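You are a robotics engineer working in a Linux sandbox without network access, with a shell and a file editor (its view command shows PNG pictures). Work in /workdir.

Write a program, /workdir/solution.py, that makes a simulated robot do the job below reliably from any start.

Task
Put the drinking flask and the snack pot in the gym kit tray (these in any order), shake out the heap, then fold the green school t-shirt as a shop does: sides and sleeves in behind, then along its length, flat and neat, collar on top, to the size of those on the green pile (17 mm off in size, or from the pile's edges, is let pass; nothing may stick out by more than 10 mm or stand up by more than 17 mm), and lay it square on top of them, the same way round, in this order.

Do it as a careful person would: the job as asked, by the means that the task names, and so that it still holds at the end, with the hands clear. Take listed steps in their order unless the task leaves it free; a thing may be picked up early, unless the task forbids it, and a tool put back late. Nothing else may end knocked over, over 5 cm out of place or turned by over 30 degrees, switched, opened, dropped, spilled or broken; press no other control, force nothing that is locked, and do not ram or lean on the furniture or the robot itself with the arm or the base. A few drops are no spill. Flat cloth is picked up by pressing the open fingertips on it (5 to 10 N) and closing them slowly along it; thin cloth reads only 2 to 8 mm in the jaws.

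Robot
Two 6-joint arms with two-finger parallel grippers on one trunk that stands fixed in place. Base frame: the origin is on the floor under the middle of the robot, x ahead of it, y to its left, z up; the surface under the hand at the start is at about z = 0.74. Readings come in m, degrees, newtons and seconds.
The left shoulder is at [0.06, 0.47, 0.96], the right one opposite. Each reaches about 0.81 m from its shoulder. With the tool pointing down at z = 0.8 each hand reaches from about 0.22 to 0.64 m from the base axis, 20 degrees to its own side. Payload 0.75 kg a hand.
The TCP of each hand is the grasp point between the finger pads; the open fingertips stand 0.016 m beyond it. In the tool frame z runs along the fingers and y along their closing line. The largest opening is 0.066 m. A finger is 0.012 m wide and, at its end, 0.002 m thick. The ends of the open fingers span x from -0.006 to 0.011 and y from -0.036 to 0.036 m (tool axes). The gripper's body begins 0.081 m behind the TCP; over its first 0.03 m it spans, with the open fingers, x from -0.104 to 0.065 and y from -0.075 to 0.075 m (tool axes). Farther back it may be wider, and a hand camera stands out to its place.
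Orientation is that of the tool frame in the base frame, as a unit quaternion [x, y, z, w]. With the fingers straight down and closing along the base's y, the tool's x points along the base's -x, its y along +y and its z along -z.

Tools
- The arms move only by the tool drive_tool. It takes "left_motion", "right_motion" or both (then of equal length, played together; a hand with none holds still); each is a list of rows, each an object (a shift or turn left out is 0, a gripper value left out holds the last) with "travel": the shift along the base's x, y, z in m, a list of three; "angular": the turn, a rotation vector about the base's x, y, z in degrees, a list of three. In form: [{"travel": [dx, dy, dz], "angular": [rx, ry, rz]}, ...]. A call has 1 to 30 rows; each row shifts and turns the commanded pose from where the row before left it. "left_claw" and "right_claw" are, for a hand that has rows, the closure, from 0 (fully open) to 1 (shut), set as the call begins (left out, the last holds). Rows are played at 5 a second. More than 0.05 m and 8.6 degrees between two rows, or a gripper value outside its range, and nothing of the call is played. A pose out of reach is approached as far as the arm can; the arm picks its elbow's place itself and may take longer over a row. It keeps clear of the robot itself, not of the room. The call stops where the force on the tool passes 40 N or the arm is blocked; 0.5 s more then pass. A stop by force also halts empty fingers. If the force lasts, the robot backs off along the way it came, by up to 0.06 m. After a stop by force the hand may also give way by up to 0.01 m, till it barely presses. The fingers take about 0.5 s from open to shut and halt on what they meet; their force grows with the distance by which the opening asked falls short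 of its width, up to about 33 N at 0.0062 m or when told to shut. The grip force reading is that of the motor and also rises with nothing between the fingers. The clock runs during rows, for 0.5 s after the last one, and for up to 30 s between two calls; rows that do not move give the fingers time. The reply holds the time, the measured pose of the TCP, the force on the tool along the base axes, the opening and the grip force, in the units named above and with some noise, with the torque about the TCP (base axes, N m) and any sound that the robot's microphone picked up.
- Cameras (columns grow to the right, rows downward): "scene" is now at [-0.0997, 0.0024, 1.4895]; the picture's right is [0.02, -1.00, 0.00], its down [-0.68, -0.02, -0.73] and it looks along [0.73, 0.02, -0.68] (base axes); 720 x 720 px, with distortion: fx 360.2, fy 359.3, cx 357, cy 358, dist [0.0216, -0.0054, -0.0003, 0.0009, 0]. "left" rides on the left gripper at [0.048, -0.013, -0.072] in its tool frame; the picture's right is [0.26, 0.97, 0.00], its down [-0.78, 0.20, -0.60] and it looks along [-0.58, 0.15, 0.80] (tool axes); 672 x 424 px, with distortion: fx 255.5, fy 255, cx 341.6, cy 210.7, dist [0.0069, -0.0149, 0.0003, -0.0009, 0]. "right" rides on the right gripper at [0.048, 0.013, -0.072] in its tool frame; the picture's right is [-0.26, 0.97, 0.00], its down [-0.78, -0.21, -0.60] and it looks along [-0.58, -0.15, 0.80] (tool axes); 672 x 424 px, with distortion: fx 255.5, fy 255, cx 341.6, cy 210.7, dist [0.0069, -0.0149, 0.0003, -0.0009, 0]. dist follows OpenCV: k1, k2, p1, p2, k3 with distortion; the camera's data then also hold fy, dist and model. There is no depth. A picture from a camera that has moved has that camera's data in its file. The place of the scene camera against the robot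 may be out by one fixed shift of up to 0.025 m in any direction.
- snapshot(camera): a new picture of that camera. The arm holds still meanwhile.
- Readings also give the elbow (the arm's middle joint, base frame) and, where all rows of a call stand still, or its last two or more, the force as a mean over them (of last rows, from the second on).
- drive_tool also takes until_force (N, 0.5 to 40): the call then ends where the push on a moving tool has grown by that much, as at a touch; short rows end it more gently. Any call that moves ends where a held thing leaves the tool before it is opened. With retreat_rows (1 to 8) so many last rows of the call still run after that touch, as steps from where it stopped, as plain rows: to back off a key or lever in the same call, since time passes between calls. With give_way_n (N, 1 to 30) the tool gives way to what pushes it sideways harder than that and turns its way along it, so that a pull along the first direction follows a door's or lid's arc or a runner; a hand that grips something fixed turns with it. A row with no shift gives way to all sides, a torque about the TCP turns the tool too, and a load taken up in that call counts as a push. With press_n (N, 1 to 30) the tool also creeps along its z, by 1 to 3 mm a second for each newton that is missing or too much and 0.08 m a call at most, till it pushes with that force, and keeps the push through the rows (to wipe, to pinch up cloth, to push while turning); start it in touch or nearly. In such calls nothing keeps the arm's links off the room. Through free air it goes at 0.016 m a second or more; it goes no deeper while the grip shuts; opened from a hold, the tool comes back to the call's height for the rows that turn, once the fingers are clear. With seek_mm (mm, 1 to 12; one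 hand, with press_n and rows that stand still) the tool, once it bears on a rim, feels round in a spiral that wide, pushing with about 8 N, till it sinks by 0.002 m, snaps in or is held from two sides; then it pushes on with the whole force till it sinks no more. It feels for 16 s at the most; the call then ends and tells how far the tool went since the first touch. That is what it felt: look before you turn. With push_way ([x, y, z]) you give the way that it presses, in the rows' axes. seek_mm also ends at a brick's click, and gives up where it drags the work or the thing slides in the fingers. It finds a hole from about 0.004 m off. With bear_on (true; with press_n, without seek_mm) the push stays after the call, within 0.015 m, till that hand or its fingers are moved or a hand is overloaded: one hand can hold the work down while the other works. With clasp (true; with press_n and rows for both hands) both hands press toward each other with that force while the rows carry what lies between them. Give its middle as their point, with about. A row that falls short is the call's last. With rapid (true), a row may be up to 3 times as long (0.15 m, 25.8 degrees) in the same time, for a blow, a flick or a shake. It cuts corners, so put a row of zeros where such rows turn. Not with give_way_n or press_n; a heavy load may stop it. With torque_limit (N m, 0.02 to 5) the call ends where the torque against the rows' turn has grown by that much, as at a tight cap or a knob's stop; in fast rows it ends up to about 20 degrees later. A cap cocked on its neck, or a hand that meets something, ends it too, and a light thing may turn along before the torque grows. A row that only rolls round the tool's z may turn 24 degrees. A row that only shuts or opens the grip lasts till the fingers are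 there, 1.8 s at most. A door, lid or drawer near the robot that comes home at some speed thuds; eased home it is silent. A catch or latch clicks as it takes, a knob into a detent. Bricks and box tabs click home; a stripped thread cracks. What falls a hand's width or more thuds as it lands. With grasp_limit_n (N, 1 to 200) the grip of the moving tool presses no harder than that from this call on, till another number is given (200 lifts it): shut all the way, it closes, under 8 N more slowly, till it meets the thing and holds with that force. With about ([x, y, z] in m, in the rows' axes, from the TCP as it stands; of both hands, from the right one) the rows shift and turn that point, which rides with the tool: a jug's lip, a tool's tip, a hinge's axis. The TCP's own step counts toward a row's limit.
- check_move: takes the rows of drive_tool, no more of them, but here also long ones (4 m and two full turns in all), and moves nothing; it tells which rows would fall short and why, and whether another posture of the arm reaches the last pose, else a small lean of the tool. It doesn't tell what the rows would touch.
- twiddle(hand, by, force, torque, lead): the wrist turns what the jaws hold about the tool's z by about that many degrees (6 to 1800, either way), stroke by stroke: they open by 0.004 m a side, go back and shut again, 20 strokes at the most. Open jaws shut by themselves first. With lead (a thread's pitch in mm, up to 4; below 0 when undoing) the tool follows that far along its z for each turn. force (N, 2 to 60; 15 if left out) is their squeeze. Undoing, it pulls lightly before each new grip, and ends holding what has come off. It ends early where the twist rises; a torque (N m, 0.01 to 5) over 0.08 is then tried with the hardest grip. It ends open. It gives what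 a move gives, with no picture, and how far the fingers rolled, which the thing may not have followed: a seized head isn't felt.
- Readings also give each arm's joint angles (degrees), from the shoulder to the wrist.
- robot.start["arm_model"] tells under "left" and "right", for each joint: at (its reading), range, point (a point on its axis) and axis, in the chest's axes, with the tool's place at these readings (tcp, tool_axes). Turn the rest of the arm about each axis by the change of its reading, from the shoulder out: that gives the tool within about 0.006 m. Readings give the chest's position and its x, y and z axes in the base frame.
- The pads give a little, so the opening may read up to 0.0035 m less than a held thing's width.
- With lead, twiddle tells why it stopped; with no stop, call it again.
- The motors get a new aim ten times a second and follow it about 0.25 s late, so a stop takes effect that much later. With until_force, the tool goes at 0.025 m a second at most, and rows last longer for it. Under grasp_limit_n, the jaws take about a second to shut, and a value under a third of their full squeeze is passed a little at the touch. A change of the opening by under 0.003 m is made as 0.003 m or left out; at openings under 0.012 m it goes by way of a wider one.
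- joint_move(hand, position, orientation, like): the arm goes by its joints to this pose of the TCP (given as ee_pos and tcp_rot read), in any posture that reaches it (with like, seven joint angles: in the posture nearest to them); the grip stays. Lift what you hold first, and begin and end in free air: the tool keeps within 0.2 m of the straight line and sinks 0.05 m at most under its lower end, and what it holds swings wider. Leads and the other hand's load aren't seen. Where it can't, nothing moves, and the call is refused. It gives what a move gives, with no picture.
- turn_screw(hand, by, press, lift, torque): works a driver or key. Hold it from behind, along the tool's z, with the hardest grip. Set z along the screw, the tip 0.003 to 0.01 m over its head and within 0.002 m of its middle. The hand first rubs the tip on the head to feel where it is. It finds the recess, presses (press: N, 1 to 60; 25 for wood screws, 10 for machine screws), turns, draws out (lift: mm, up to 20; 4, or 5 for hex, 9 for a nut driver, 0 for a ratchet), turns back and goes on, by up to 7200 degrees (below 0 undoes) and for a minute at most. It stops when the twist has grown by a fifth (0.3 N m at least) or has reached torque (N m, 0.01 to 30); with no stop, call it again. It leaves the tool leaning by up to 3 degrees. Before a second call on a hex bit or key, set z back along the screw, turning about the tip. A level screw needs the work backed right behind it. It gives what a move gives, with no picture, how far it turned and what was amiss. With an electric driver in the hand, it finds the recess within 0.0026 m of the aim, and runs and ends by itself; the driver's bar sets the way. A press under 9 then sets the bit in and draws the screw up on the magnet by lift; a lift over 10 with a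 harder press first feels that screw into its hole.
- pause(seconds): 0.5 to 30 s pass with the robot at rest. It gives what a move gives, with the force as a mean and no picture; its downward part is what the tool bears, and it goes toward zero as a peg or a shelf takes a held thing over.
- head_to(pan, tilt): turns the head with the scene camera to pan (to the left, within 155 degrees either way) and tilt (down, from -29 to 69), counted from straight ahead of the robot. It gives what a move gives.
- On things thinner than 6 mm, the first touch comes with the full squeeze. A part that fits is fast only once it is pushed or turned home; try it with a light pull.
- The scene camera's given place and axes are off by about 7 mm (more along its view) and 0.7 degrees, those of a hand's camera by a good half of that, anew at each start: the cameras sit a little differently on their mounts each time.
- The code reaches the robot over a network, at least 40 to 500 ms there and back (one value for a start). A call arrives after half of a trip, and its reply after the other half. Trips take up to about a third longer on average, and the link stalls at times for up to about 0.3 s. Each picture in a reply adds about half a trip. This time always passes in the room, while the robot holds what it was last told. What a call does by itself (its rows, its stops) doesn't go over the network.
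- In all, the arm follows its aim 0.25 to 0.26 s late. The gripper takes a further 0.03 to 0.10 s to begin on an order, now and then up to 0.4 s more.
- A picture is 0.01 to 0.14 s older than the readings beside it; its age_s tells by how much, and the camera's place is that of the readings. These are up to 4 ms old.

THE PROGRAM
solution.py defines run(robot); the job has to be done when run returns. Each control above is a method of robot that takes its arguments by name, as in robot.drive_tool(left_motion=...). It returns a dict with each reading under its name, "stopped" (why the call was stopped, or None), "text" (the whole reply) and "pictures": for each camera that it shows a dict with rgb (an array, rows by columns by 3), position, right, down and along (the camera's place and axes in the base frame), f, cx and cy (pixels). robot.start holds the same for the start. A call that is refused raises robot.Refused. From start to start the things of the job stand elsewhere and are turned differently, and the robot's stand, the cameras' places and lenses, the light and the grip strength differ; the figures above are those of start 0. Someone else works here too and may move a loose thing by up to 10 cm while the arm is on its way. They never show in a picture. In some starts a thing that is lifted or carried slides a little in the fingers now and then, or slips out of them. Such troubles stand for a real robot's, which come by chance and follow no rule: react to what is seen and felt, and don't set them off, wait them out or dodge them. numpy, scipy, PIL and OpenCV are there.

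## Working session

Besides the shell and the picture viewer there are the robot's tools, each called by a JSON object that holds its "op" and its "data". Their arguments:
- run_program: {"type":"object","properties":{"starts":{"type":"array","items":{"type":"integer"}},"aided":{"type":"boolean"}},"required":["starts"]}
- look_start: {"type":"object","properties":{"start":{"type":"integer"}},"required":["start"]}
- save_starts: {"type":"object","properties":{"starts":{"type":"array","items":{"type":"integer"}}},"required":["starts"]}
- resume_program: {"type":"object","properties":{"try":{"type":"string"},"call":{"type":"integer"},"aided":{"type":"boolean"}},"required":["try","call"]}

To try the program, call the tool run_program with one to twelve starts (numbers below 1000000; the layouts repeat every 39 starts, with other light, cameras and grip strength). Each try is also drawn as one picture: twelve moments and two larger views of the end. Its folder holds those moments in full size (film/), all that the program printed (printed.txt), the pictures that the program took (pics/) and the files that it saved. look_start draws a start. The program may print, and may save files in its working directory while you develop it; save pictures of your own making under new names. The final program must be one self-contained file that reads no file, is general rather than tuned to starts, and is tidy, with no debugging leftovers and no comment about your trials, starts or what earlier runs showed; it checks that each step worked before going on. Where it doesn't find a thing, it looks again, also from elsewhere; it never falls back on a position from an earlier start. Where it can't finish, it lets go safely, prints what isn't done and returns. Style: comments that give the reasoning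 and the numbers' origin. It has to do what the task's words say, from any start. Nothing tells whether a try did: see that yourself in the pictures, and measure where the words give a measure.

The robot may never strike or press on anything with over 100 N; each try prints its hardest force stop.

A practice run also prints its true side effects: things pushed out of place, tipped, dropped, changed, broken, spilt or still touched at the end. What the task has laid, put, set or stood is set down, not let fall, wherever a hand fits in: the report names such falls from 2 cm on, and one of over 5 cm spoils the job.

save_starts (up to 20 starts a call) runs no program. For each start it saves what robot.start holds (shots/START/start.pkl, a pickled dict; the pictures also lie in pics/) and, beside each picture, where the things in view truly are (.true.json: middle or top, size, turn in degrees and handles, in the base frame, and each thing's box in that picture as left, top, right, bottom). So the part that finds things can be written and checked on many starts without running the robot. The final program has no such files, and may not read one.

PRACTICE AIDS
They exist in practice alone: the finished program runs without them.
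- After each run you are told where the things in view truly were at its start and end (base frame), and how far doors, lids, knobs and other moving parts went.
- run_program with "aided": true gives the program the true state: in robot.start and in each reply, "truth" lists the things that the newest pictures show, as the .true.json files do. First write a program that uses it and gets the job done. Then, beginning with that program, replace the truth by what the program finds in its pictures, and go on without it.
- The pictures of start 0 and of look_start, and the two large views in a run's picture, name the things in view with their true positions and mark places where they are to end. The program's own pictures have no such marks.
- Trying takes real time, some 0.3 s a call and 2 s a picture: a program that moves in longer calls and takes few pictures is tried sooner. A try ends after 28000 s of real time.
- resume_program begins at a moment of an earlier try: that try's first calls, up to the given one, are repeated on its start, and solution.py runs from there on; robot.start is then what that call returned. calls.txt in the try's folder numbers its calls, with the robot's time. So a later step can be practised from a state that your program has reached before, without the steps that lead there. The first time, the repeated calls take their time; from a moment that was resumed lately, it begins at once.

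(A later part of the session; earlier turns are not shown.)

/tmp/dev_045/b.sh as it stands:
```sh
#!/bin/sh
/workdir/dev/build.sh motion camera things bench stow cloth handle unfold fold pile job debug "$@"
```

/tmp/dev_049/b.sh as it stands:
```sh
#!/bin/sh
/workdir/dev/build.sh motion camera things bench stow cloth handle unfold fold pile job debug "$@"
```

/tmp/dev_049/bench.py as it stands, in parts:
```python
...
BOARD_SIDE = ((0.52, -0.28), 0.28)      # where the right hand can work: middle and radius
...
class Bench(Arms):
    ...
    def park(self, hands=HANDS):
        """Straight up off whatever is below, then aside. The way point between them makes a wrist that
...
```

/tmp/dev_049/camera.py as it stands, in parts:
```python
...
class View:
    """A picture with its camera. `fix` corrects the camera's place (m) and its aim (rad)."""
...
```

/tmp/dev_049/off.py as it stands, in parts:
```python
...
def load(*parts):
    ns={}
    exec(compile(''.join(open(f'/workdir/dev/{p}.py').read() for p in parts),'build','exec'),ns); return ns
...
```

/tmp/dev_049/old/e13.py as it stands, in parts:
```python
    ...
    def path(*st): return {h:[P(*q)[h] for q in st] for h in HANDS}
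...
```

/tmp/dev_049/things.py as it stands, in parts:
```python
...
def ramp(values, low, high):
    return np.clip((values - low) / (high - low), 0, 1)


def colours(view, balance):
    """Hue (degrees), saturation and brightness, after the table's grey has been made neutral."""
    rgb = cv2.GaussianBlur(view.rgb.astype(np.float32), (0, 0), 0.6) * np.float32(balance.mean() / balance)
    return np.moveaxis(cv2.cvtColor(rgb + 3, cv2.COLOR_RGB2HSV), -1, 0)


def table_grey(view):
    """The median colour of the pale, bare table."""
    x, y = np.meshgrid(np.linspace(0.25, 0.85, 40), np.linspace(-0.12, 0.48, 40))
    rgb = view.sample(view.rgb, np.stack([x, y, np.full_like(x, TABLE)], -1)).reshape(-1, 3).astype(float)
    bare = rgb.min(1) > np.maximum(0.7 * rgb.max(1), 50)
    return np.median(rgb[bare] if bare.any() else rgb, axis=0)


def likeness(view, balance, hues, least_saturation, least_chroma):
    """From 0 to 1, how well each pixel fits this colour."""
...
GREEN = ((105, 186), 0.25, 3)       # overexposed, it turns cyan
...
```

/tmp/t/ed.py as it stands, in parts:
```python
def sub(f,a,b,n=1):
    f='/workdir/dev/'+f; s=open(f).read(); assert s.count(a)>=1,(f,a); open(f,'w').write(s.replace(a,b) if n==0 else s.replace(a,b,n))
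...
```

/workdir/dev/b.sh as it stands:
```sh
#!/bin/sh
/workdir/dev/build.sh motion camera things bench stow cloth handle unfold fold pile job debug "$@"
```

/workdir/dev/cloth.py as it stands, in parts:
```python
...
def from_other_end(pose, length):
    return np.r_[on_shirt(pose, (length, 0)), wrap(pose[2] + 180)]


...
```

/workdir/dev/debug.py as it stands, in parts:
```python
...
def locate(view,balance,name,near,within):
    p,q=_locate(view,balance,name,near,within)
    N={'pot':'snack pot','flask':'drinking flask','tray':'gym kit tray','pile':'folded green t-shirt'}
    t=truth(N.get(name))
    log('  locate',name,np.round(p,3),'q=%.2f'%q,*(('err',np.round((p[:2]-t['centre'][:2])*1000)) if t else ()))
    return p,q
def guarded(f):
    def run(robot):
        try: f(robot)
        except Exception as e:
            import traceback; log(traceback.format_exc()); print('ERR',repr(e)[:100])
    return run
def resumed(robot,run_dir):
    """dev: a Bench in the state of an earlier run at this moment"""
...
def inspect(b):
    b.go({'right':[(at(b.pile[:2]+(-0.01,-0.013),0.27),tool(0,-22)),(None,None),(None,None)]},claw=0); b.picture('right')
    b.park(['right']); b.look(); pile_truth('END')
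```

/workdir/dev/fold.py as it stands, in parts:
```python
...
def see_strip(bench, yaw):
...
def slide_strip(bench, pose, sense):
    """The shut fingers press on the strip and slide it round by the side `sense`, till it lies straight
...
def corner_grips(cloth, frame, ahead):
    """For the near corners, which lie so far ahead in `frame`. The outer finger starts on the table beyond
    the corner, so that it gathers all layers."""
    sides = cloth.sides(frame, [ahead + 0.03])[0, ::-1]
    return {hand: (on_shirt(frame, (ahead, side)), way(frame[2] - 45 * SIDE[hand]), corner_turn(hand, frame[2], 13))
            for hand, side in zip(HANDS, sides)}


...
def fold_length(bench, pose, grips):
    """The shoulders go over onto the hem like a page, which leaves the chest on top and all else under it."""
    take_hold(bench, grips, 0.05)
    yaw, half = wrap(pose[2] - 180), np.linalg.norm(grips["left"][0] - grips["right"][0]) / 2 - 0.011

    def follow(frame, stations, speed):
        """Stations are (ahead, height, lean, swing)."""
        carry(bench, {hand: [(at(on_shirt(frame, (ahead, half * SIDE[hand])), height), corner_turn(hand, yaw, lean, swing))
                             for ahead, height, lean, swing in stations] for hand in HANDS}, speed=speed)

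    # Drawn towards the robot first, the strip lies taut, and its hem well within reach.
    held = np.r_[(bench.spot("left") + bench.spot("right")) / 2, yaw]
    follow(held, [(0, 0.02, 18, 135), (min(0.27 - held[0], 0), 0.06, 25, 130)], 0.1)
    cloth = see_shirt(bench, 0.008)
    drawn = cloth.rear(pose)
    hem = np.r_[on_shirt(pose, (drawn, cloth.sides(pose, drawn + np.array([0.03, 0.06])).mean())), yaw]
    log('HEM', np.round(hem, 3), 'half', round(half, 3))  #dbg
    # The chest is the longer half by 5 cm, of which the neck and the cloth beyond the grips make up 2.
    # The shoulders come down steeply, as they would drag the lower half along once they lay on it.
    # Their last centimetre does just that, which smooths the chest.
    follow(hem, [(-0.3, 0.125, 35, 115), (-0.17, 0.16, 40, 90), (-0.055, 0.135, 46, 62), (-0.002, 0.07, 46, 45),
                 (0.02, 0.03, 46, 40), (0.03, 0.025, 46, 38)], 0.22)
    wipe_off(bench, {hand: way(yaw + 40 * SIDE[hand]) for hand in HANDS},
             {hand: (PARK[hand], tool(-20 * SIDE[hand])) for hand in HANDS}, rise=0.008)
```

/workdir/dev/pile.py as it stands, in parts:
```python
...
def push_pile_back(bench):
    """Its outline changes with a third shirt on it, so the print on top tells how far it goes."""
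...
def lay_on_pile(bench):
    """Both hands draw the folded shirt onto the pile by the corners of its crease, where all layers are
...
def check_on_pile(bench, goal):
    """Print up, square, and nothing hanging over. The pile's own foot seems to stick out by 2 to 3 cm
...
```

```bash
cd /workdir; cat dev/unfold.py dev/things.py dev/stow.py; cat /tmp/t/dry7.py
```

```text
# ----------------------------------------------------------------------------------------------
# Shaking out the heap
# ----------------------------------------------------------------------------------------------
PACKET_WIDE, PACKET_LONG = 0.189, 0.229     # the shirts on the pile
FOLD_LINE = (0.077, 0.100)      # from the middle line to the pinches for a side fold, at hem and shoulder
BY_EDGE = (0.135, 0.135)        # the same for pinches just inside the hem's corner and the shoulder's seam


def draw_out(bench):
    """The left hand lifts the shirt, shakes it and draws it across the table. What trails is the
    point farthest from the grip, so a corner of the hem or the end of a sleeve."""
    # The way is 0.1 m longer than the shirt, which pulls out a tip that has landed tucked under.
    start, end = np.array([0.28, -0.09]), np.array([0.62, 0.39])

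    def over(share, height):
        return aloft("left", start + (end - start) * share, height)

    lift(bench, {"left": [over(0.2, 0.56)]})
    shake(bench, {"left": over(0.2, 0.56)}, times=2)
    carry(bench, {"left": [over(0, 0.53), over(0.15, 0.42), over(0.6, 0.14), over(1, 0.025)]}, speed=0.3)


def loose_ends(cloth):
    """The heap's corners that the left hand reaches, those that stick out farthest first."""
    # On its far side the heap's outline is that of its top, with bare table at the seeming place.
    corners = [point for point in cloth.corners(0.03)[0] if cloth.inwards(point)[0] > -0.6]
    corners.sort(key=lambda point: -np.linalg.norm(point - cloth.middle))
    return [point for point in corners + [cloth.nearest(SHOULDER["left"][:2])] if in_reach("left", point)]


def take_both_ends(bench, cloth, tips):
    """The left hand draws the shirt out by the first of these tips, and the right one takes what trails."""
    # From a corner, the shirt trails by 0.48 m, or by down to 0.38 m if its end stays curled.
    for enough in (0.375, 0.34, 0.32, 0.30):
        tips = [point for point in tips if in_reach("left", point)]
        if not tips:
            raise Trouble("the shirt is out of reach")
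        log('ONE', np.round(tips[0], 3))  #dbg
        take_hold(bench, {"left": tip_grip(cloth, tips[0])})
        draw_out(bench)
        cloth = see_shirt(bench)
        tips = cloth.tips(bench.spot("left"))
        lengths = np.linalg.norm(tips - bench.spot("left"), axis=1)
        log('strip', np.round(tips[:3], 3).tolist(), np.round(lengths[:3], 3))  #dbg
        ends = [point for point in tips[lengths > enough] if in_reach("right", point)]
        if ends:
            return take_hold(bench, {"right": tip_grip(cloth, ends[0])})
        let_go(bench, ["left"])
    raise Trouble("the heap does not come apart")


def lay_by_ends(bench):
    """Held by two points, the shirt is shaken and laid away from the robot, so that what hung lowest
    lies where both hands reach it."""
    paths = abreast(hang_taut(bench, -0.14), LAY_NEAR)
    paths["left"][-1][0][1] -= 0.025    # slack, or it would spring away when one hand lets go
    spread(bench, paths)


def better_grip(bench, cloth):
    """Which hand is to take which part of the shirt next, and by what grip; None if the outline makes
    no sense. Held by its diagonal, the shirt lies doubled, and the shoulder above the held hem corner
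    sticks out. Held by both sleeves, it lies open with the hem towards the robot."""
    left, right = bench.spot("left"), bench.spot("right")
    pose, misfit = cloth.pose_from_grips(left, right)
    held = dict(zip(HANDS, in_shirt(pose, [left, right])))
    log('found', round(misfit, 4), np.round(pose, 3), np.round(in_shirt(pose, [left, right]), 3).tolist())  #dbg
    low, high = sorted(HANDS, key=lambda hand: held[hand][0])
    if held[low][0] < 0.09:
        side = np.sign(held[low][1])
        hand, part, tip = high, "shoulder", on_shirt(pose, (0.382, BY_EDGE[1] * side))
        point, inwards = cloth.nearest(tip), unit(bench.spot(low) - tip)
        # If the other half reaches over the new line between the hands, it may stay hung over it.
        line = unit(held[high] - held[low])
        shoulder, hem = (abs(wrap(bearing(spot - held[low]) - bearing(line)))
                         for spot in (in_shirt(pose, tip), CORNERS["hem", -side][0]))
        log('clear', round(shoulder - hem))  #dbg
        safe = shoulder > hem - 18      # degrees; the fit is good to 10, and a corner of 4 cm slips off
    else:
        tip, inner = on_shirt(pose, CORNERS["hem", np.sign(held["left"][1])])
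        hand, part, point, inwards = "left", "hem", cloth.corner_near(tip, inner), unit(inner - tip)
        safe = point is not None and held[low][0] > 0.2
    if misfit > 0.011 or not safe or np.linalg.norm(point - tip) > 0.035 or not in_reach(hand, point):
        return None
    return hand, part, (point, inwards, bearing(inwards))


def shake_out(bench):
    """Ends with the shirt held along one side. Returns the hand at the hem and the one at the shoulder."""
    cloth = see_shirt(bench, 0.012)
    take_both_ends(bench, cloth, loose_ends(cloth))
    for attempt in range(7):
        lay_by_ends(bench)
        cloth = see_shirt(bench)
        better = better_grip(bench, cloth)
        if better is None:
            # Whatever the hands hold, the part that hung lowest is a true corner to start from.
            lowest = cloth.tips((bench.spot("left") + bench.spot("right")) / 2 + (0.3, 0))
            log('AGAIN')  #dbg
            let_go(bench, HANDS)
            bench.park(["right"])
            take_both_ends(bench, cloth, lowest)
            continue
        hand, part, grip = better
        log('NEXT', hand, part, np.round(grip[0], 3))  #dbg
        let_go(bench, [hand])
        take_hold(bench, {hand: grip})
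        if part == "shoulder":
            return OTHER[hand], hand
    raise Trouble("the shirt does not fall open")




# ----------------------------------------------------------------------------------------------
# Finding the solid things
# ----------------------------------------------------------------------------------------------
TABLE_X, TABLE_Y = (0.215, 0.90), (-0.45, 0.52)      # the part of the table top that the head sees
BOARD = 0.006                                           # the board that all but the heap stand on
POT_LONG, POT_WIDE, POT_TALL = 0.064, 0.050, 0.033
FLASK_WIDE, FLASK_TALL, FLASK_BLUE = 0.043, 0.103, 0.068   # blue up to its white cap
TRAY_LONG, TRAY_WIDE, TRAY_TALL, TRAY_FLOOR = 0.150, 0.130, 0.030, 0.004
PILE_LONG, PILE_WIDE, PILE_TALL = 0.214, 0.176, 0.042
PILE_TOP = BOARD + PILE_TALL


def ramp(values, low, high):
    return np.clip((values - low) / (high - low), 0, 1)


def colours(view, balance):
    """Hue (degrees), saturation and brightness, after the table's grey has been made neutral."""
    rgb = cv2.GaussianBlur(view.rgb.astype(np.float32), (0, 0), 0.6) * np.float32(balance.mean() / balance)
    return np.moveaxis(cv2.cvtColor(rgb + 3, cv2.COLOR_RGB2HSV), -1, 0)


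def table_grey(view):
    """The median colour of the pale, bare table."""
    x, y = np.meshgrid(np.linspace(0.25, 0.85, 40), np.linspace(-0.12, 0.48, 40))
    rgb = view.sample(view.rgb, np.stack([x, y, np.full_like(x, TABLE)], -1)).reshape(-1, 3).astype(float)
    bare = rgb.min(1) > np.maximum(0.7 * rgb.max(1), 50)
    return np.median(rgb[bare] if bare.any() else rgb, axis=0)


def likeness(view, balance, hues, least_saturation, least_chroma):
    """From 0 to 1, how well each pixel fits this colour."""
    hue, saturation, brightness = colours(view, balance)
    hue = hue - 10 * ramp(brightness, 220, 255)     # overexposed, the warm colours turn yellower
    off = np.abs(wrap(hue - sum(hues) / 2)) - (hues[1] - hues[0]) / 2
    return (ramp(-off, -4, 4) * ramp(saturation, least_saturation - 0.08, least_saturation + 0.08)
            * ramp(saturation * brightness, least_chroma * 0.8, least_chroma * 1.2)).astype(np.float32)


# Hues, least saturation and least chroma, each about halfway between the thing and the board.
BLUE, ORANGE, YELLOW = ((198, 250), 0.42, 15), ((-5, 25), 0.25, 66), ((28, 70), 0.25, 70)
GREEN = ((105, 186), 0.25, 3)       # overexposed, it turns cyan


def box(long, wide, low, high, radius=0.0):
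    return np.array([[*(np.sign(way(angle)) * (long / 2 - radius, wide / 2 - radius) + way(angle) * radius), z]
                     for angle in range(15, 360, 30) for z in (low, high)])


def placed(shape, pose):
    """The points of a shape at the pose (x, y, yaw in degrees), standing on the board."""
    return Rotation.from_euler("z", pose[2], degrees=True).apply(shape) + at(pose, BOARD)


ROUND = np.array([way(angle) * FLASK_WIDE / 2 for angle in range(0, 360, 20)])
SHAPES = {
    "pot": (ORANGE, box(POT_LONG, POT_WIDE, POT_TALL - 0.006, POT_TALL)),
    "flask": (BLUE, np.array([[*rim, z] for rim in ROUND for z in (0, FLASK_BLUE)])),
    "tray": (YELLOW, box(TRAY_LONG, TRAY_WIDE, 0, TRAY_TALL, 0.015)),
    "pile": (GREEN, np.array([[x, y * side, z] for side in (1, -1) for z in (0.012, PILE_TALL - 0.002)
                              for x, y in ((0.102, 0.05), (0.085, 0.088), (-0.092, 0.084), (-0.105, 0.04))])),
}


def outline_fit(view, like, shape, pose, margin):
    """The colour's step across the shape's outline, `margin` pixels to either side, from 0 to 1."""
    hull = cv2.convexHull(view.pixel(placed(shape, pose)).astype(np.float32))[:, 0].astype(float)
    edges = np.roll(hull, -1, 0) - hull
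    lengths = np.linalg.norm(edges, axis=1) + 1e-9
    normals = np.c_[edges[:, 1], -edges[:, 0]] / lengths[:, None]
    spots = hull[:, None] + edges[:, None] * ((np.arange(16) + 0.5) / 16)[:, None]
    offsets = np.array([-1, -0.5, 0.5, 1])
    points = spots + normals[:, None] * offsets[:, None, None, None] * margin
    seen = ndimage.map_coordinates(like, [points[..., 1], points[..., 0]], order=1).mean(2)
    return -np.sign(offsets) @ seen @ lengths / lengths.sum() / 2


def locate(view, balance, name, near, within):
    """The best pose (x, y, yaw) of the named thing around `near`, and how well it fits."""
    colour, shape = SHAPES[name]
    like = likeness(view, balance, *colour)
    cell = 0.004
    x, y = np.meshgrid(np.arange(*TABLE_X, cell), np.arange(*TABLE_Y, cell), indexing="ij")
    plan = view.sample(like, np.stack([x, y, np.full_like(x, TABLE + BOARD + shape[:, 2].mean())], -1))
    # Patches of the thing's size that are full of its colour, with little of it around.
    size = max(int(np.ptp(shape[:, 1]) / cell), 3)
    fill = ndimage.uniform_filter(plan, size) - 0.5 * ndimage.uniform_filter(plan, 2 * size)
    fill[np.hypot(x - near[0], y - near[1]) > within] = -1
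    peaks = np.argwhere(fill == ndimage.maximum_filter(fill, size // 2))
    spots = [(x[i, j], y[i, j]) for i, j in sorted(peaks, key=lambda peak: -fill[tuple(peak)])[:3]]
    per_metre = view.focal[0] / np.linalg.norm(at(spots[0], 0) - view.place)
    yaws = (0,) if name == "flask" else range(-75, 91, 15)
    poses = [np.array([spot[0] + ahead, spot[1], yaw])
             for spot in spots for yaw in yaws for ahead in (-0.012, 0, 0.012)]
    for margin in (0.012, 0.004):
        def misfit(pose):
            return -outline_fit(view, like, shape, pose, margin * per_metre)
        fits = [optimize.minimize(misfit, pose, method="Nelder-Mead", options={
            "initial_simplex": np.vstack([pose, pose + np.diag([margin / 2, margin / 2, 4])]),
            "xatol": 0.05, "fatol": 3e-4, "maxfev": 120}) for pose in sorted(poses, key=misfit)[:4]]
        poses = [fit.x for fit in fits]
    best = min(fits, key=lambda fit: fit.fun)
    return np.array([*best.x[:2], wrap(best.x[2], 180)]), -best.fun


# ----------------------------------------------------------------------------------------------
# The flask and the pot go in the tray
# ----------------------------------------------------------------------------------------------
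# For each thing: its width in the jaws, the height of the grip, the height of its colour's top, how far
# it can slide down in the fingers and still be held, and its place in the tray (ahead, left). So
# staggered, the two leave room for the open fingers and neither hides the other from the head. The
# flask is held above its middle, where it hangs upright even if it turns between the pads.
STOWED = {"pot": (POT_WIDE, 0.024, POT_TALL, 0.022, (-0.028, -0.013)),
          "flask": (FLASK_WIDE, 0.071, FLASK_BLUE, 0.048, (0.039, 0.029))}
STOW_LEAN = 22          # lifts the far side of the gripper's body over the flask
OVER_ALL = 0.15         # fingertips this high clear the flask and hide nothing below from the head
RISING_LAG = 0.017      # a rising arm comes to rest about this much below its command
GLIMPSED = 0.15         # least outline fit of a thing that is tipped or half hidden


def turned(offset, yaw):
    return offset[0] * way(yaw) + offset[1] * way(yaw + 90)


def in_tray(pose, tray):
    ahead, left = turned(pose[:2] - tray[:2], -tray[2])
    return abs(ahead) < TRAY_LONG / 2 and abs(left) < TRAY_WIDE / 2


def stow(bench, hand="right"):
    """Ends only when both are seen in the tray, with the hand away."""
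    for attempt in range(8):
        bench.park()
        view = bench.look()
        tray = bench.find("tray", view)
        poses = {name: bench.find(name, view, least=GLIMPSED) for name in STOWED}
        left_out = [name for name in STOWED if not in_tray(poses[name], tray)]
        if not left_out:
            return
        for name in left_out:
            taken = take(bench, hand, name, poses[name])
            if taken:
                set_down(bench, hand, name, *taken)
            back = bench.tip(hand) - bench.turn(hand).apply(UP) * 0.08
            bench.go({hand: [(back, None), (at(back, OVER_ALL + RISING_LAG), None)]}, claw=None if taken else 0)
            if not taken:
                break
    raise Trouble("the flask and the pot are not both in the tray")


def take(bench, hand, name, pose):
    """Grips the thing and returns its pose and the tray's, or None. Both are looked for once more
    from above the thing, as someone may have moved them."""
    width, grip_height, top, _, _ = STOWED[name]
    for attempt in range(4):
        yaw = outwards(hand, pose) if name == "flask" else pose[2]
        turn = within_reach(hand, at(pose, 0.06), tool(yaw, STOW_LEAN))
        if turn is None:
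            raise Trouble(f"the {name} is out of reach")
        along, across = turn.apply(UP), turn.apply((0, 1, 0))
        tip = at(pose, BOARD + grip_height) + along * TCP_TO_TIP
        above = tip + along * (TABLE + OVER_ALL - tip[2]) / along[2]
        bench.go({hand: [(above, turn)]}, claw=0)
        view = bench.look()
        before, pose, tray = pose, bench.find(name, view, least=GLIMPSED), bench.find("tray", view)
        if (np.linalg.norm(pose[:2] - before[:2]) < 0.012 and np.allclose(bench.aim[hand][0], above)
                and (name == "flask" or abs(wrap(pose[2] - yaw, 180)) < 10)):
            break
    else:
        return None
    tip[:2] += pose[:2] - before[:2]
    # The fingers pass the thing by 8 mm a side, so the hand's camera lines them up from just above it.
    close = tip + along * (TABLE + BOARD + top + 0.018 - tip[2]) / along[2]
    if bench.move({hand: [(close - bench.lag(hand) * (1, 1, 0), None)]}, speed=0.15):
        return None
    seen = bench.see_from_hand(SHAPES[name][0], at(pose, BOARD + top - (0.02 if name == "flask" else 0)))
    if seen is None:
        return None
    tip += across * ((seen - tip) @ across)
    aside = across * ((tip - bench.tip(hand)) @ across)
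    stop = bench.move({hand: [(bench.aim[hand][0] + aside, None), (tip - bench.lag(hand) * (1, 1, 0), None)]}, speed=0.08)
    off = bench.tip(hand) - tip
    if stop or off[2] > 0.012 or abs(off @ across) > 0.008:       # a finger has landed on it
        return None
    bench.grip([hand], 0, rows=6)
    return (pose, tray) if abs(bench.opening(hand) - width) < 0.007 else None


def set_down(bench, hand, name, pose, tray):
    """Carries the held thing over the wall, high enough even if it slides, and stands it in its place."""
    width, _, top, slide, place = STOWED[name]
    gripped, turn, lift = bench.tip(hand), bench.aim[hand][1], TRAY_TALL + slide + 0.005

    def lost(path, speed=0.12):
        """After any other stop it is still held, and has to be set down before the fingers open."""
        return bench.move({hand: path}, speed=speed) and bench.opening(hand) < width - 0.02

    if lost([(gripped + UP * (lift + RISING_LAG), None)]):
        return
    high = gripped[2] + lift - bench.lag(hand)[2]
    for attempt in range(3):
        if name == "pot":
            turn = Rotation.from_euler("z", tray[2] - yaw_of(turn), degrees=True) * turn
        spot = tray[:2] + turned(place, tray[2]) + gripped[:2] - pose[:2]
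        if lost([(np.r_[bench.aim[hand][0][:2], high], None), (np.r_[spot, high], turn)]):
            return
        # The hand hides much of the tray now, so only a clear sight of it elsewhere counts.
        seen, fit = locate(bench.look(), bench.balance, "tray", tray, 0.13)
        if fit < FOUND or np.linalg.norm(seen[:2] - tray[:2]) < 0.012:
            break
        tray = seen
    # How low it hangs is not known, so it goes down by feel from where it could first touch.
    if lost([(np.r_[spot, gripped[2] + TRAY_FLOOR + slide], None)], 0.08):
        return
    for attempt in range(5):
        before = bench.tip(hand)[2]
        bench.press([hand], 3, rows=8)
        if before - bench.tip(hand)[2] < 0.004 or bench.tip(hand)[2] < gripped[2] + TRAY_FLOOR + 0.002:
            break
    bench.grip([hand], width + 0.013)
exec(open('/tmp/t/dry2.py').read().split("def endgame")[0])
def synth2(poly):
    c=synth(poly); c.view=None; c.print=np.zeros((1400,2)); return c
def strip(sense,start,after):
    b=fresh()
    seq=[rect(start,0.425,0.182),rect(after,0.42,0.182)]+[rect((0.67,0.03,180),0.42,0.182)]*(abs(after[1]-0.03)>0.03)
    def see(bench,h=0):
        return synth2(seq.pop(0) if seq else rect((after[0]-0.05,after[1],after[2]),0.33,0.182))
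    S_.see_shirt=see; c0=b.reply['clock']
    fold_length(b,*turn_strip(b,'left' if sense>0 else 'right')); b.park()
    return 't=%.0f'%(b.reply['clock']-c0)
def endgame(pile,packet=(0.44,0.035,0),dyaw=0):
    b=fresh(pile); state={'p':np.array(pile,float)}
    S_.see_shirt=lambda bench,h=0: synth2(rect(packet,0.229,0.195))
    pp=S_._pp if hasattr(S_,'_pp') else S_.push_pile; S_._pp=pp
    def push(bench,aside): pp(bench,aside); state['p']=state['p']+np.r_[way(state['p'][2]+90)*aside,0]+(-0.005,0,dyaw)
    S_.push_pile=push
    b.find=lambda *a,**k: state['p'].copy()
    S_.see_pile=lambda bench,h:(None,np.r_[on_shirt(state['p'],(-0.011,0)),state['p'][2]])
    S_.see_sun=lambda v,near,h: near if h<0.04 else on_shirt(grips_pose(b),(0.076,0.005))
    c0=b.reply['clock']
    lay_on_pile(b); d=b.pile_drawn; push_pile_back(b)
    return 'drawn %.3f left %.3f  t=%.0f'%(d,b.pile_drawn,b.reply['clock']-c0)
if __name__=='__main__':
    for sense,start in ((1,(0.35,-0.125,85)),(-1,(0.412,0.289,-97.5))):
        for after in ((0.675,0.035,180),(0.655,0.02,186),(0.69,0.058,174),(0.69,0.058,187),(0.66,0.002,173),(0.69,0.09,190),(0.6,-0.06,165)):
            attempt((sense,after),lambda:strip(sense,start,after))
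    for x,y,yaw,dy in [(0.38,-0.31,0,0),(0.392,-0.332,6,8),(0.392,-0.332,-5,-8),(0.367,-0.295,6,8),(0.367,-0.332,-5,-8),(0.367,-0.295,-5,0),(0.40,-0.40,0,0),(0.45,-0.3,0,0),(0.34,-0.25,10,0)]:
        attempt((x,y,yaw,dy),lambda:endgame((x,y,yaw),dyaw=dy))
    for pk in [(0.42,0.06,-9),(0.42,0.01,9),(0.47,0.06,9),(0.47,0.01,-9)]:
        attempt(pk,lambda:endgame((0.38,-0.31,0),pk))
```

```bash
cd /tmp/t; cat sun.py; cat dry2.py | head -60; python3 dry7.py; nproc; free -g
```

```text
import sys,re,glob,os; sys.path.insert(0,'/workdir/dev')
from off import *
ns=load('motion','camera','things','bench','stow','cloth'); Q=[]
ns['log']=lambda *a:Q.append(a[1])
globals().update({k:ns[k] for k in ns if not k.startswith('__')})
class B: 
    def look(s): return s.v
out=[]
for s in list(range(78))+[83]:
    st=pickle.load(open(f'/workdir/shots/{s}/start.pkl','rb'))
    b=B(); b.v=View(st['pictures']['scene']); b.balance=table_grey(b.v)
    b.pile,q=locate(b.v,b.balance,'pile',(0.38,-0.31),0.15)
    T=json.load(open(glob.glob(f'/workdir/shots/{s}/pics/*scene.true.json')[0])); T=T if isinstance(T,list) else T['things']
    t=([q for q in T if q['name']=='folded green t-shirt' and q['centre'][2]>0.77]+[dict(yaw=b.pile[2]-90)])[0]
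    try:
        top,p=see_pile(b,PILE_TOP); out.append((s,Q[-1],len(top.print),*np.round(in_shirt(b.pile,p)*1000,1),round(p[2]-t['yaw']-90,1)))
    except Trouble as e: print(s,e)
o=np.array(out,float); print(np.round([o.min(0),np.median(o,0),o.max(0),o.std(0)],2)); print(o[np.isin(o[:,0],(44,64,22))])
d=rundir(49,46); c=cal(d)
for f,near,h in (('152',(0.58,0),0.025),('152',(0.35,-0.21),0.048),('163',(0.4,-0.21),0.073),('165',(0.36,-0.21),0.073),('170',(0.36,-0.21),0.073)):
    v=View(picture(f'{d}/pics/{f}_scene.png'),c[0]); print(f,see_sun(v,np.array(near),h),Q[-1])
b=B(); b.balance=c[2]; b.pile=np.array([0.365,-0.208,3.8])
for f,h in (('152',0.048),('170',0.073)):
    b.v=View(picture(f'{d}/pics/{f}_scene.png'),c[0]); print(see_pile(b,h)[1])
# edges in first_side
for s in (17,42,40,58,6,10,2,37):
    d=rundir(46,s); c=cal(d); L=open(d+'/log.txt').read(); pile=pickle.load(open(d+'/pile.pkl','rb'))
    for f,down,pose,ast in re.findall(r'pic (\d+_scene.png)[^\n]*\nFLAT (\w+) (\[.*?\]) astray ([\d.]+)',L):
        pose=np.array(eval(pose)); cl=Cloth(View(picture(f'{d}/pics/{f}'),c[0]),c[2],pile,0.005); side=-np.sign(pose[2]); r=[]
        for end,aside,sense in zip((0,0.39),(0.135,0.135) if down=='True' else (0.077,0.1),(1,-1)):
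            steps=np.arange(-0.04,0.045,0.001); line=on_shirt(pose,(end,aside*side))+steps[:,None]*way(pose[2])*sense
            r.append(round(float(steps[np.argmax(cl.gaps(line)<0)]),3))
        print(s,f[:3],down,ast,r)
exec(open('/tmp/t/dry.py').read())
import itertools, time, traceback
S_=solution
def fresh(pile=(0.38,-0.31,0)):
    F=fake.Fake(); b=Bench(F); b.calibrate(); b.park(); b.pile=np.array(pile,float); return b
def rect(pose,L,W): return on_shirt(np.array(pose,float),[(0,W/2),(L,W/2),(L,-W/2),(0,-W/2)])
def attempt(name,f):
    t=time.time()
    try: r=f(); print('ok ',name,r if r is not None else '','%.0fs'%(time.time()-t))
    except Trouble as e: print('TRB',name,e, [x.name for x in traceback.extract_tb(e.__traceback__)][1:6])
    except Exception as e: print('ERR',name); traceback.print_exc()
def endgame(pile,packet=(0.50,0.0,180)):
    b=fresh(pile); state={'p':np.array(pile,float)}
    S_.see_shirt=lambda bench,h=0: synth(rect(packet,0.232,0.195))
    pp=S_._pp if hasattr(S_,'_pp') else S_.push_pile; S_._pp=pp
    def push(bench,aside): pp(bench,aside); state['p']=state['p']+np.r_[way(state['p'][2]+90)*aside,0]
    S_.push_pile=push
    b.find=lambda *a,**k: state['p'].copy()
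    S_.locate=lambda *a:(state['p'].copy(),0.8)
    S_.see_hanging=lambda bench,drops,sh,v=None:np.array([0.6 if drops[0]<0.1 else 0])
    S_.see_pile=lambda bench:(None,state['p'][:2].copy())
    c0=b.reply['clock']
    draw_pile_near(b); d=b.pile_drawn; lay_on_pile(b); push_pile_back(b)
    return 'drawn %.3f left %.3f  t=%.0f'%(d,b.pile_drawn,b.reply['clock']-c0)
if __name__=='__main__':
    for x,y,yaw in [(0.38,-0.31,0),(0.392,-0.332,6),(0.392,-0.332,-5),(0.367,-0.295,6),(0.367,-0.332,-5),(0.367,-0.295,-5),(0.392,-0.295,6),(0.40,-0.40,0),(0.45,-0.3,0),(0.33,-0.25,10)]:
        attempt((x,y,yaw),lambda:endgame((x,y,yaw)))
    for pk in [(0.47,0.03,172),(0.47,-0.03,188),(0.53,0.03,188),(0.53,-0.03,172)]:
        attempt(pk,lambda:endgame((0.38,-0.31,0),pk))
ok  (1, (0.675, 0.035, 180)) t=36 0s
ok  (1, (0.655, 0.02, 186)) t=36 0s
TRB (1, (0.69, 0.058, 174)) the right hand cannot reach [ 0.663 -0.026  0.764] ['<lambda>', 'strip', 'fold_length', 'wipe_off', 'let_go']
TRB (1, (0.69, 0.058, 187)) the right hand cannot reach [ 0.672 -0.021  0.77 ] ['<lambda>', 'strip', 'fold_length', 'follow', 'carry']
ok  (1, (0.66, 0.002, 173)) t=36 0s
TRB (1, (0.69, 0.09, 190)) the right hand cannot reach [0.658 0.002 0.79 ] ['<lambda>', 'strip', 'fold_length', 'follow', 'carry']
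ok  (1, (0.6, -0.06, 165)) t=48 0s
ok  (-1, (0.675, 0.035, 180)) t=35 0s
ok  (-1, (0.655, 0.02, 186)) t=35 0s
TRB (-1, (0.69, 0.058, 174)) the right hand cannot reach [ 0.663 -0.026  0.764] ['<lambda>', 'strip', 'fold_length', 'wipe_off', 'let_go']
TRB (-1, (0.69, 0.058, 187)) the right hand cannot reach [ 0.672 -0.021  0.77 ] ['<lambda>', 'strip', 'fold_length', 'follow', 'carry']
ok  (-1, (0.66, 0.002, 173)) t=35 0s
TRB (-1, (0.69, 0.09, 190)) the right hand cannot reach [0.658 0.002 0.79 ] ['<lambda>', 'strip', 'fold_length', 'follow', 'carry']
ok  (-1, (0.6, -0.06, 165)) t=47 0s
ok  (0.38, -0.31, 0, 0) drawn 0.097 left 0.000  t=61 0s
ok  (0.392, -0.332, 6, 8) drawn 0.118 left 0.002  t=61 0s
ok  (0.392, -0.332, -5, -8) drawn 0.119 left 0.005  t=61 0s
ok  (0.367, -0.295, 6, 8) drawn 0.082 left 0.001  t=60 0s
ok  (0.367, -0.332, -5, -8) drawn 0.119 left 0.005  t=61 0s
ok  (0.367, -0.295, -5, 0) drawn 0.082 left 0.000  t=60 0s
ok  (0.4, -0.4, 0, 0) drawn 0.187 left 0.000  t=63 0s
TRB (0.45, -0.3, 0, 0) no smooth way for the wrist ['<lambda>', 'endgame', 'lay_on_pile', 'follow', 'carry']
ok  (0.34, -0.25, 10, 0) drawn 0.036 left 0.001  t=59 0s
ok  (0.42, 0.06, -9) drawn 0.097 left 0.000  t=61 0s
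ok  (0.42, 0.01, 9) drawn 0.097 left 0.000  t=60 0s
ok  (0.47, 0.06, 9) drawn 0.097 left 0.000  t=61 0s
ok  (0.47, 0.01, -9) drawn 0.097 left 0.000  t=61 0s
2
               total        used        free      shared  buff/cache   available
Mem:               3           0           3           0           0           3
Swap:              0           0           0
```

View /workdir/shots/44/pics/000_scene.png

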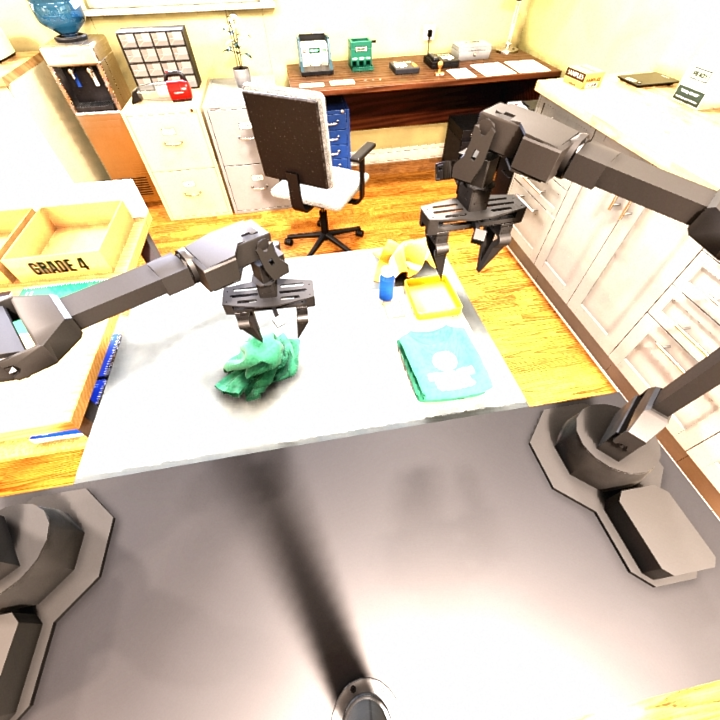

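```bash
cd /tmp/t; cat > s44.py <<'E'
import sys,re,glob,os; sys.path.insert(0,'/workdir/dev')
from off import *
ns=load('motion','camera','things','bench','stow','cloth'); ns['log']=print
globals().update({k:ns[k] for k in ns if not k.startswith('__')})
st=pickle.load(open('/workdir/shots/44/start.pkl','rb'))
v=View(st['pictures']['scene']); bal=table_grey(v); print(bal)
pile,q=locate(v,bal,'pile',(0.38,-0.31),0.15); print(pile,q)
for u,w in((420,345),(450,340),(470,360),(425,385),(445,360),(455,380),(250,380),(270,350)):
    print((u,w),v.rgb[w,u],np.round([c[w,u] for c in colours(v,bal)],2),likeness(v,bal,*GREEN)[w,u])
g=likeness(v,bal,*GREEN)
im=np.hstack([v.rgb[300:420,380:520],np.dstack([g[300:420,380:520]*255]*3).astype(np.uint8)])
Image.fromarray(cv2.resize(im,None,fx=4,fy=4,interpolation=0)).save('/tmp/p.png')
E
python3 s44.py
```

```text
[255. 255. 255.]
[ 0.38401941 -0.31040279  0.31015144] 0.38835118085119136
(420, 345) [213 255 255] [1.8016e+02 1.6000e-01 2.5800e+02] 0.0
(450, 340) [205 254 254] [1.8000e+02 1.9000e-01 2.5753e+02] 0.12548193
(470, 360) [188 255 255] [180.     0.26 257.83] 0.5556871
(425, 385) [200 255 255] [1.7991e+02 2.1000e-01 2.5791e+02] 0.264112
(445, 360) [253 253 253] [ 90.     0.   256.98] 0.0
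(455, 380) [255 254 255] [305.88   0.   257.89] 0.0
(250, 380) [24 58 33] [136.78   0.57  61.83] 1.0
(270, 350) [164 253 229] [164.29   0.35 256.57] 1.0
```

View /tmp/p.png

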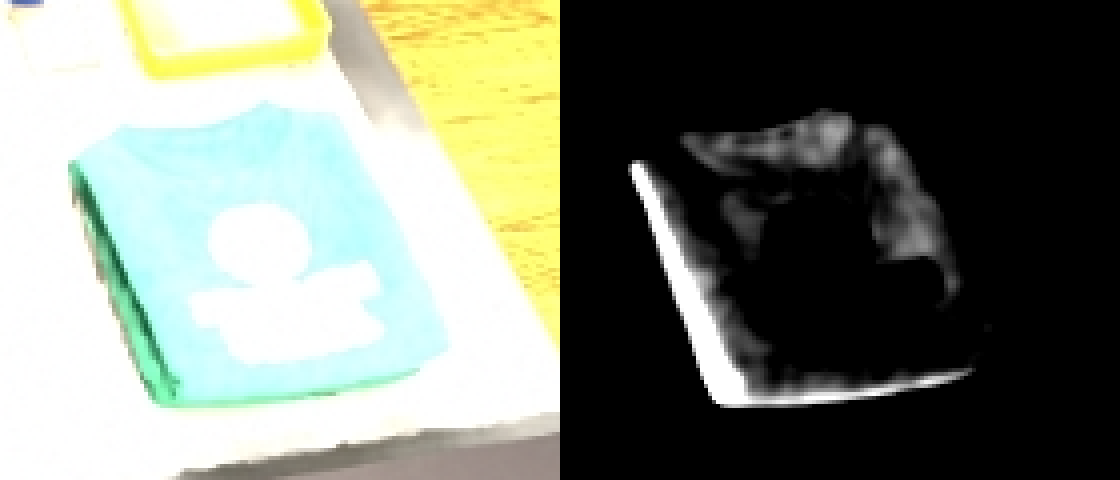

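```bash
cd /tmp/t; cat /workdir/dev/t_th.py; cat > e.py <<'E'
exec(open('/tmp/t/ed.py').read())
sub('things.py','''    hue = hue - 10 * ramp(brightness, 220, 255)     # overexposed, the warm colours turn yellower
''','''    hue = hue - 10 * ramp(brightness, 220, 255)     # overexposed, the warm colours turn yellower,
    saturation = saturation * (1 + 1.5 * ramp(brightness, 250, 257) * (balance.min() > 250))       # and all pale
''')
sub('fold.py',"min(0.27 - held[0], 0)","min(0.26 - held[0], 0)")
E
python3 e.py; python3 s44.py; time python3 sun.py | head -20
```

```text
import sys,glob,pickle,json,time; sys.path.insert(0,'dev')
import cam; from mont import *
exec(''.join(open(f'dev/{f}.py').read() for f in ('motion','camera','things')))
np.set_printoptions(precision=1,suppress=True,linewidth=200)
N={'pot':'snack pot','flask':'drinking flask','tray':'gym kit tray','pile':'folded green t-shirt'}
ims=[]
for s in (0,2,4,5,8,11):
    P=pickle.load(open(f'runs/006_start{s}/pics.pkl','rb')); fix=pickle.load(open(f'/tmp/fix{s}.pkl','rb'))
    V=View(cam.load(f'runs/006_start{s}/pics/'+P[0]['file']),fix); g=table_grey(V); o=''; t0=time.time()
    im=cv2.resize(V.rgb,None,fx=2,fy=2,interpolation=cv2.INTER_CUBIC)
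    for n in N:
        p,q=locate(V,g,n,*(([.38,-.31],.15) if n=="pile" else ([.55,-.28],.25))); T=[x for p_ in P for x in p_['truth'] if x['name']==N[n]]; t=max(T,key=lambda x:x['centre'][2])
        o+=f" {n} {(p[:2]-t['centre'][:2])*1000} {wrap(p[2]-t['yaw']-90,180):.1f} q={q:.2f}"
        cv2.polylines(im,[cv2.convexHull((V.pixel(placed(SHAPES[n][1],p))*2+.5).astype(np.float32)).astype(np.int32)],True,(255,0,255),1)
    print(s,o,'lying %.2f'%locate(V,g,'lying flask',[.55,-.28],.25)[1],'%.1fs'%(time.time()-t0))
    u=(V.pixel(at([.5,-.32],0))*2).astype(int); ims.append(Image.fromarray(im[u[1]-200:u[1]+180,u[0]-140:u[0]+160]))
mont(ims,6)
Q=[]
for s in range(39):
    V=View(cam.load(f'shots/{s}/pics/000_scene.png')); g=table_grey(V)
    r=[locate(V,g,n,*(([.38,-.31],.15) if n=="pile" else ([.55,-.28],.25))) for n in N]; Q.append([x[1] for x in r]+[np.linalg.norm(r[0][0][:2]-r[1][0][:2]),np.linalg.norm(r[0][0][:2]-r[2][0][:2]),np.linalg.norm(r[0][0][:2]-r[3][0][:2])])
np.set_printoptions(precision=3); print(np.percentile(Q,[0,10,50,90,100],axis=0))
[255. 255. 255.]
[ 0.38210136 -0.31188224  0.81709448] 0.6068939246580896
(420, 345) [213 255 255] [1.8016e+02 1.6000e-01 2.5800e+02] 1.0
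(450, 340) [205 254 254] [1.8000e+02 1.9000e-01 2.5753e+02] 1.0
(470, 360) [188 255 255] [180.     0.26 257.83] 1.0
(425, 385) [200 255 255] [1.7991e+02 2.1000e-01 2.5791e+02] 1.0
(445, 360) [253 253 253] [ 90.     0.   256.98] 0.0
(455, 380) [255 254 255] [305.88   0.   257.89] 0.0
(250, 380) [24 58 33] [136.78   0.57  61.83] 1.0
(270, 350) [164 253 229] [164.29   0.35 256.57] 1.0
[[ 0.0000e+00  8.1000e-01  1.2640e+03 -1.5000e+01 -3.8000e+00 -1.5000e+00]
 [ 3.9000e+01  9.7000e-01  1.4850e+03 -1.0800e+01 -9.0000e-01 -3.0000e-01]
 [ 8.3000e+01  9.8000e-01  2.1720e+03 -3.0000e+00  5.6000e+00  1.9000e+00]
 [ 2.2920e+01  2.0000e-02  1.0591e+02  1.5100e+00  1.8500e+00  6.9000e-01]]
[[ 2.200e+01  9.600e-01  1.264e+03 -1.080e+01  1.000e-01 -1.400e+00]
 [ 4.400e+01  8.100e-01  2.172e+03 -3.000e+00 -2.700e+00 -1.000e-01]
 [ 6.400e+01  9.300e-01  1.554e+03 -1.350e+01  7.000e-01 -3.000e-01]]
152 [0.584 0.001] 0.83
152 [ 0.351 -0.205] 0.98
163 [ 0.405 -0.209] 0.94
165 [ 0.35  -0.208] 0.94
170 [ 0.351 -0.206] 0.89
[ 0.35028965 -0.20510849  4.64739504]
[ 0.35080421 -0.20574431 -2.59117592]
17 102 False 0.38 [-0.04, -0.008]
17 173 True 0.05 [-0.004, 0.001]
17 188 False 0.27 [-0.004, -0.008]
17 199 True 0.05 [-0.01, 0.005]
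42 098 False 0.36 [0.041, -0.006]
42 113 True 0.21 [0.034, 0.01]
real	0m19.451s
user	0m18.128s
sys	0m1.907s
```

View /tmp/p.png

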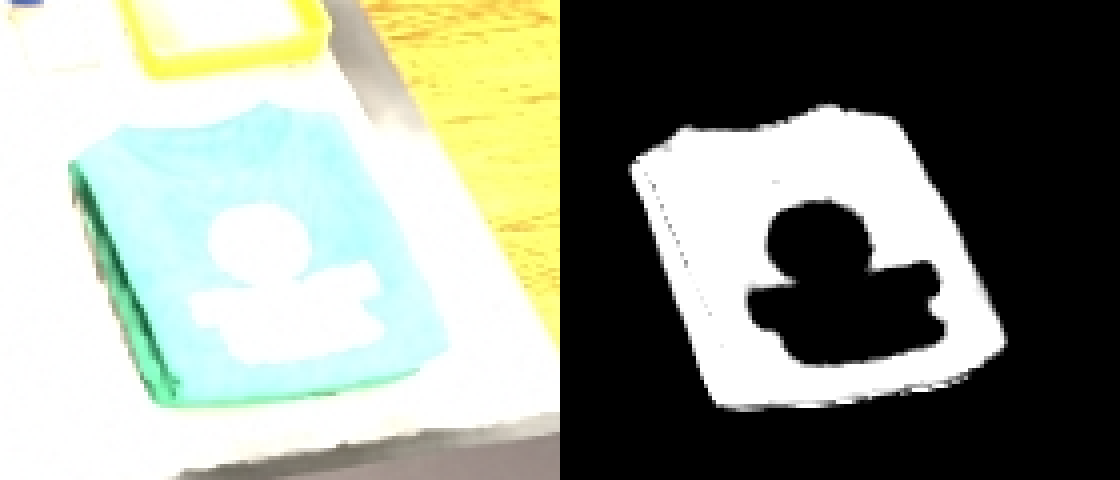

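```bash
cd /tmp/t; cat > s44b.py <<'E'
import sys,re,glob,os; sys.path.insert(0,'/workdir/dev')
from off import *
ns=load('motion','camera','things','bench','stow','cloth'); ns['log']=print
globals().update({k:ns[k] for k in ns if not k.startswith('__')})
N={'pot':'snack pot','flask':'drinking flask','tray':'gym kit tray','pile':'folded green t-shirt'}
for s in list(range(78))+[83]:
    st=pickle.load(open(f'/workdir/shots/{s}/start.pkl','rb'))
    v=View(st['pictures']['scene']); bal=table_grey(v)
    if bal.min()<245: continue
    T=json.load(open(glob.glob(f'/workdir/shots/{s}/pics/*scene.true.json')[0])); T=T if isinstance(T,list) else T['things']
    o=''
    for n in N:
        p,q=locate(v,bal,n,*(((0.38,-0.31),0.15) if n=='pile' else BOARD_SIDE)); t=[x for x in T if x['name']==N[n]]
        o+=f" {n} {np.round((p[:2]-t[0]['centre'][:2])*1000) if t else None} q={q:.2f}"
    print(s,bal,o)
E
python3 s44b.py; cat > /workdir/dev/e1.py <<'E'

def run(robot):
    b=resumed(robot,'028_start46')
    b.park()
    cloth,pose,length=see_strip(b,180)
    slide_strip(b,pose,-1)
    cloth,pose,length=see_strip(b,180)
    fold_length(b,pose,corner_grips(cloth,from_other_end(pose,length),0.021))
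    check_on_pile(b,lay_on_pile(b))
    push_pile_back(b)
    inspect(b)
run=guarded(run)
E
cd /workdir; dev/b.sh e1
```

```text
44 [255. 255. 255.]  pot [148. -97.] q=0.01 flask [26. -8.] q=0.49 tray None q=0.44 pile [12. -7.] q=0.61
64 [254. 254. 254.]  pot [-261. -222.] q=0.36 flask [-17.  10.] q=0.44 tray [-26.  14.] q=0.57 pile [-18.  20.] q=0.56
```

{"op": "resume_program", "data": {"try": "028_start46", "call": 101, "aided": true}}

```text
start 46: the program ran to its end; ended at 272 s after 51 calls; force stops 0; side effects: none; picture: runs/050_start46/film.png
truly, at the start (base frame, m): drinking flask middle [0.66, -0.222, 0.797], turned -91.0 degrees; gym tray top [0.615, -0.348, 0.75], turned -91.0 degrees; snack pot middle [0.572, -0.22, 0.762], turned -91.0 degrees; green school t-shirt middle [0.46, 0.163, 0.774], its own corners (two of the hem, then the upper outer ends) [[0.467, 0.207, 0.741], [0.487, 0.157, 0.742], [0.469, 0.047, 0.741], [0.402, 0.203, 0.741]], the middle of its top edge [0.459, 0.133, 0.796], 18% lying open; folded green t-shirt middle [0.378, -0.295, 0.777], turned -90.0 degrees; folded green t-shirt middle [0.388, -0.293, 0.756], turned -93.0 degrees; pile board middle [0.478, -0.293, 0.743], turned -91.0 degrees; gym kit tray middle [0.615, -0.348, 0.761], turned -91.0 degrees
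truly, at the end (base frame, m): drinking flask middle [0.649, -0.321, 0.801], turned -91.0 degrees; gym tray top [0.614, -0.348, 0.75], turned -91.0 degrees; snack pot middle [0.596, -0.353, 0.766], turned -88.0 degrees; green school t-shirt middle [0.36, -0.29, 0.799], its own corners (two of the hem, then the upper outer ends) [[0.441, -0.248, 0.797], [0.441, -0.349, 0.797], [0.392, -0.349, 0.796], [0.348, -0.211, 0.796]], the middle of its top edge [0.478, -0.282, 0.789], 32% lying open; folded green t-shirt middle [0.376, -0.289, 0.777], turned -87.0 degrees; folded green t-shirt middle [0.389, -0.29, 0.756], turned -91.0 degrees; pile board middle [0.478, -0.293, 0.743], turned -91.0 degrees; gym kit tray middle [0.614, -0.348, 0.761], turned -91.0 degrees
```

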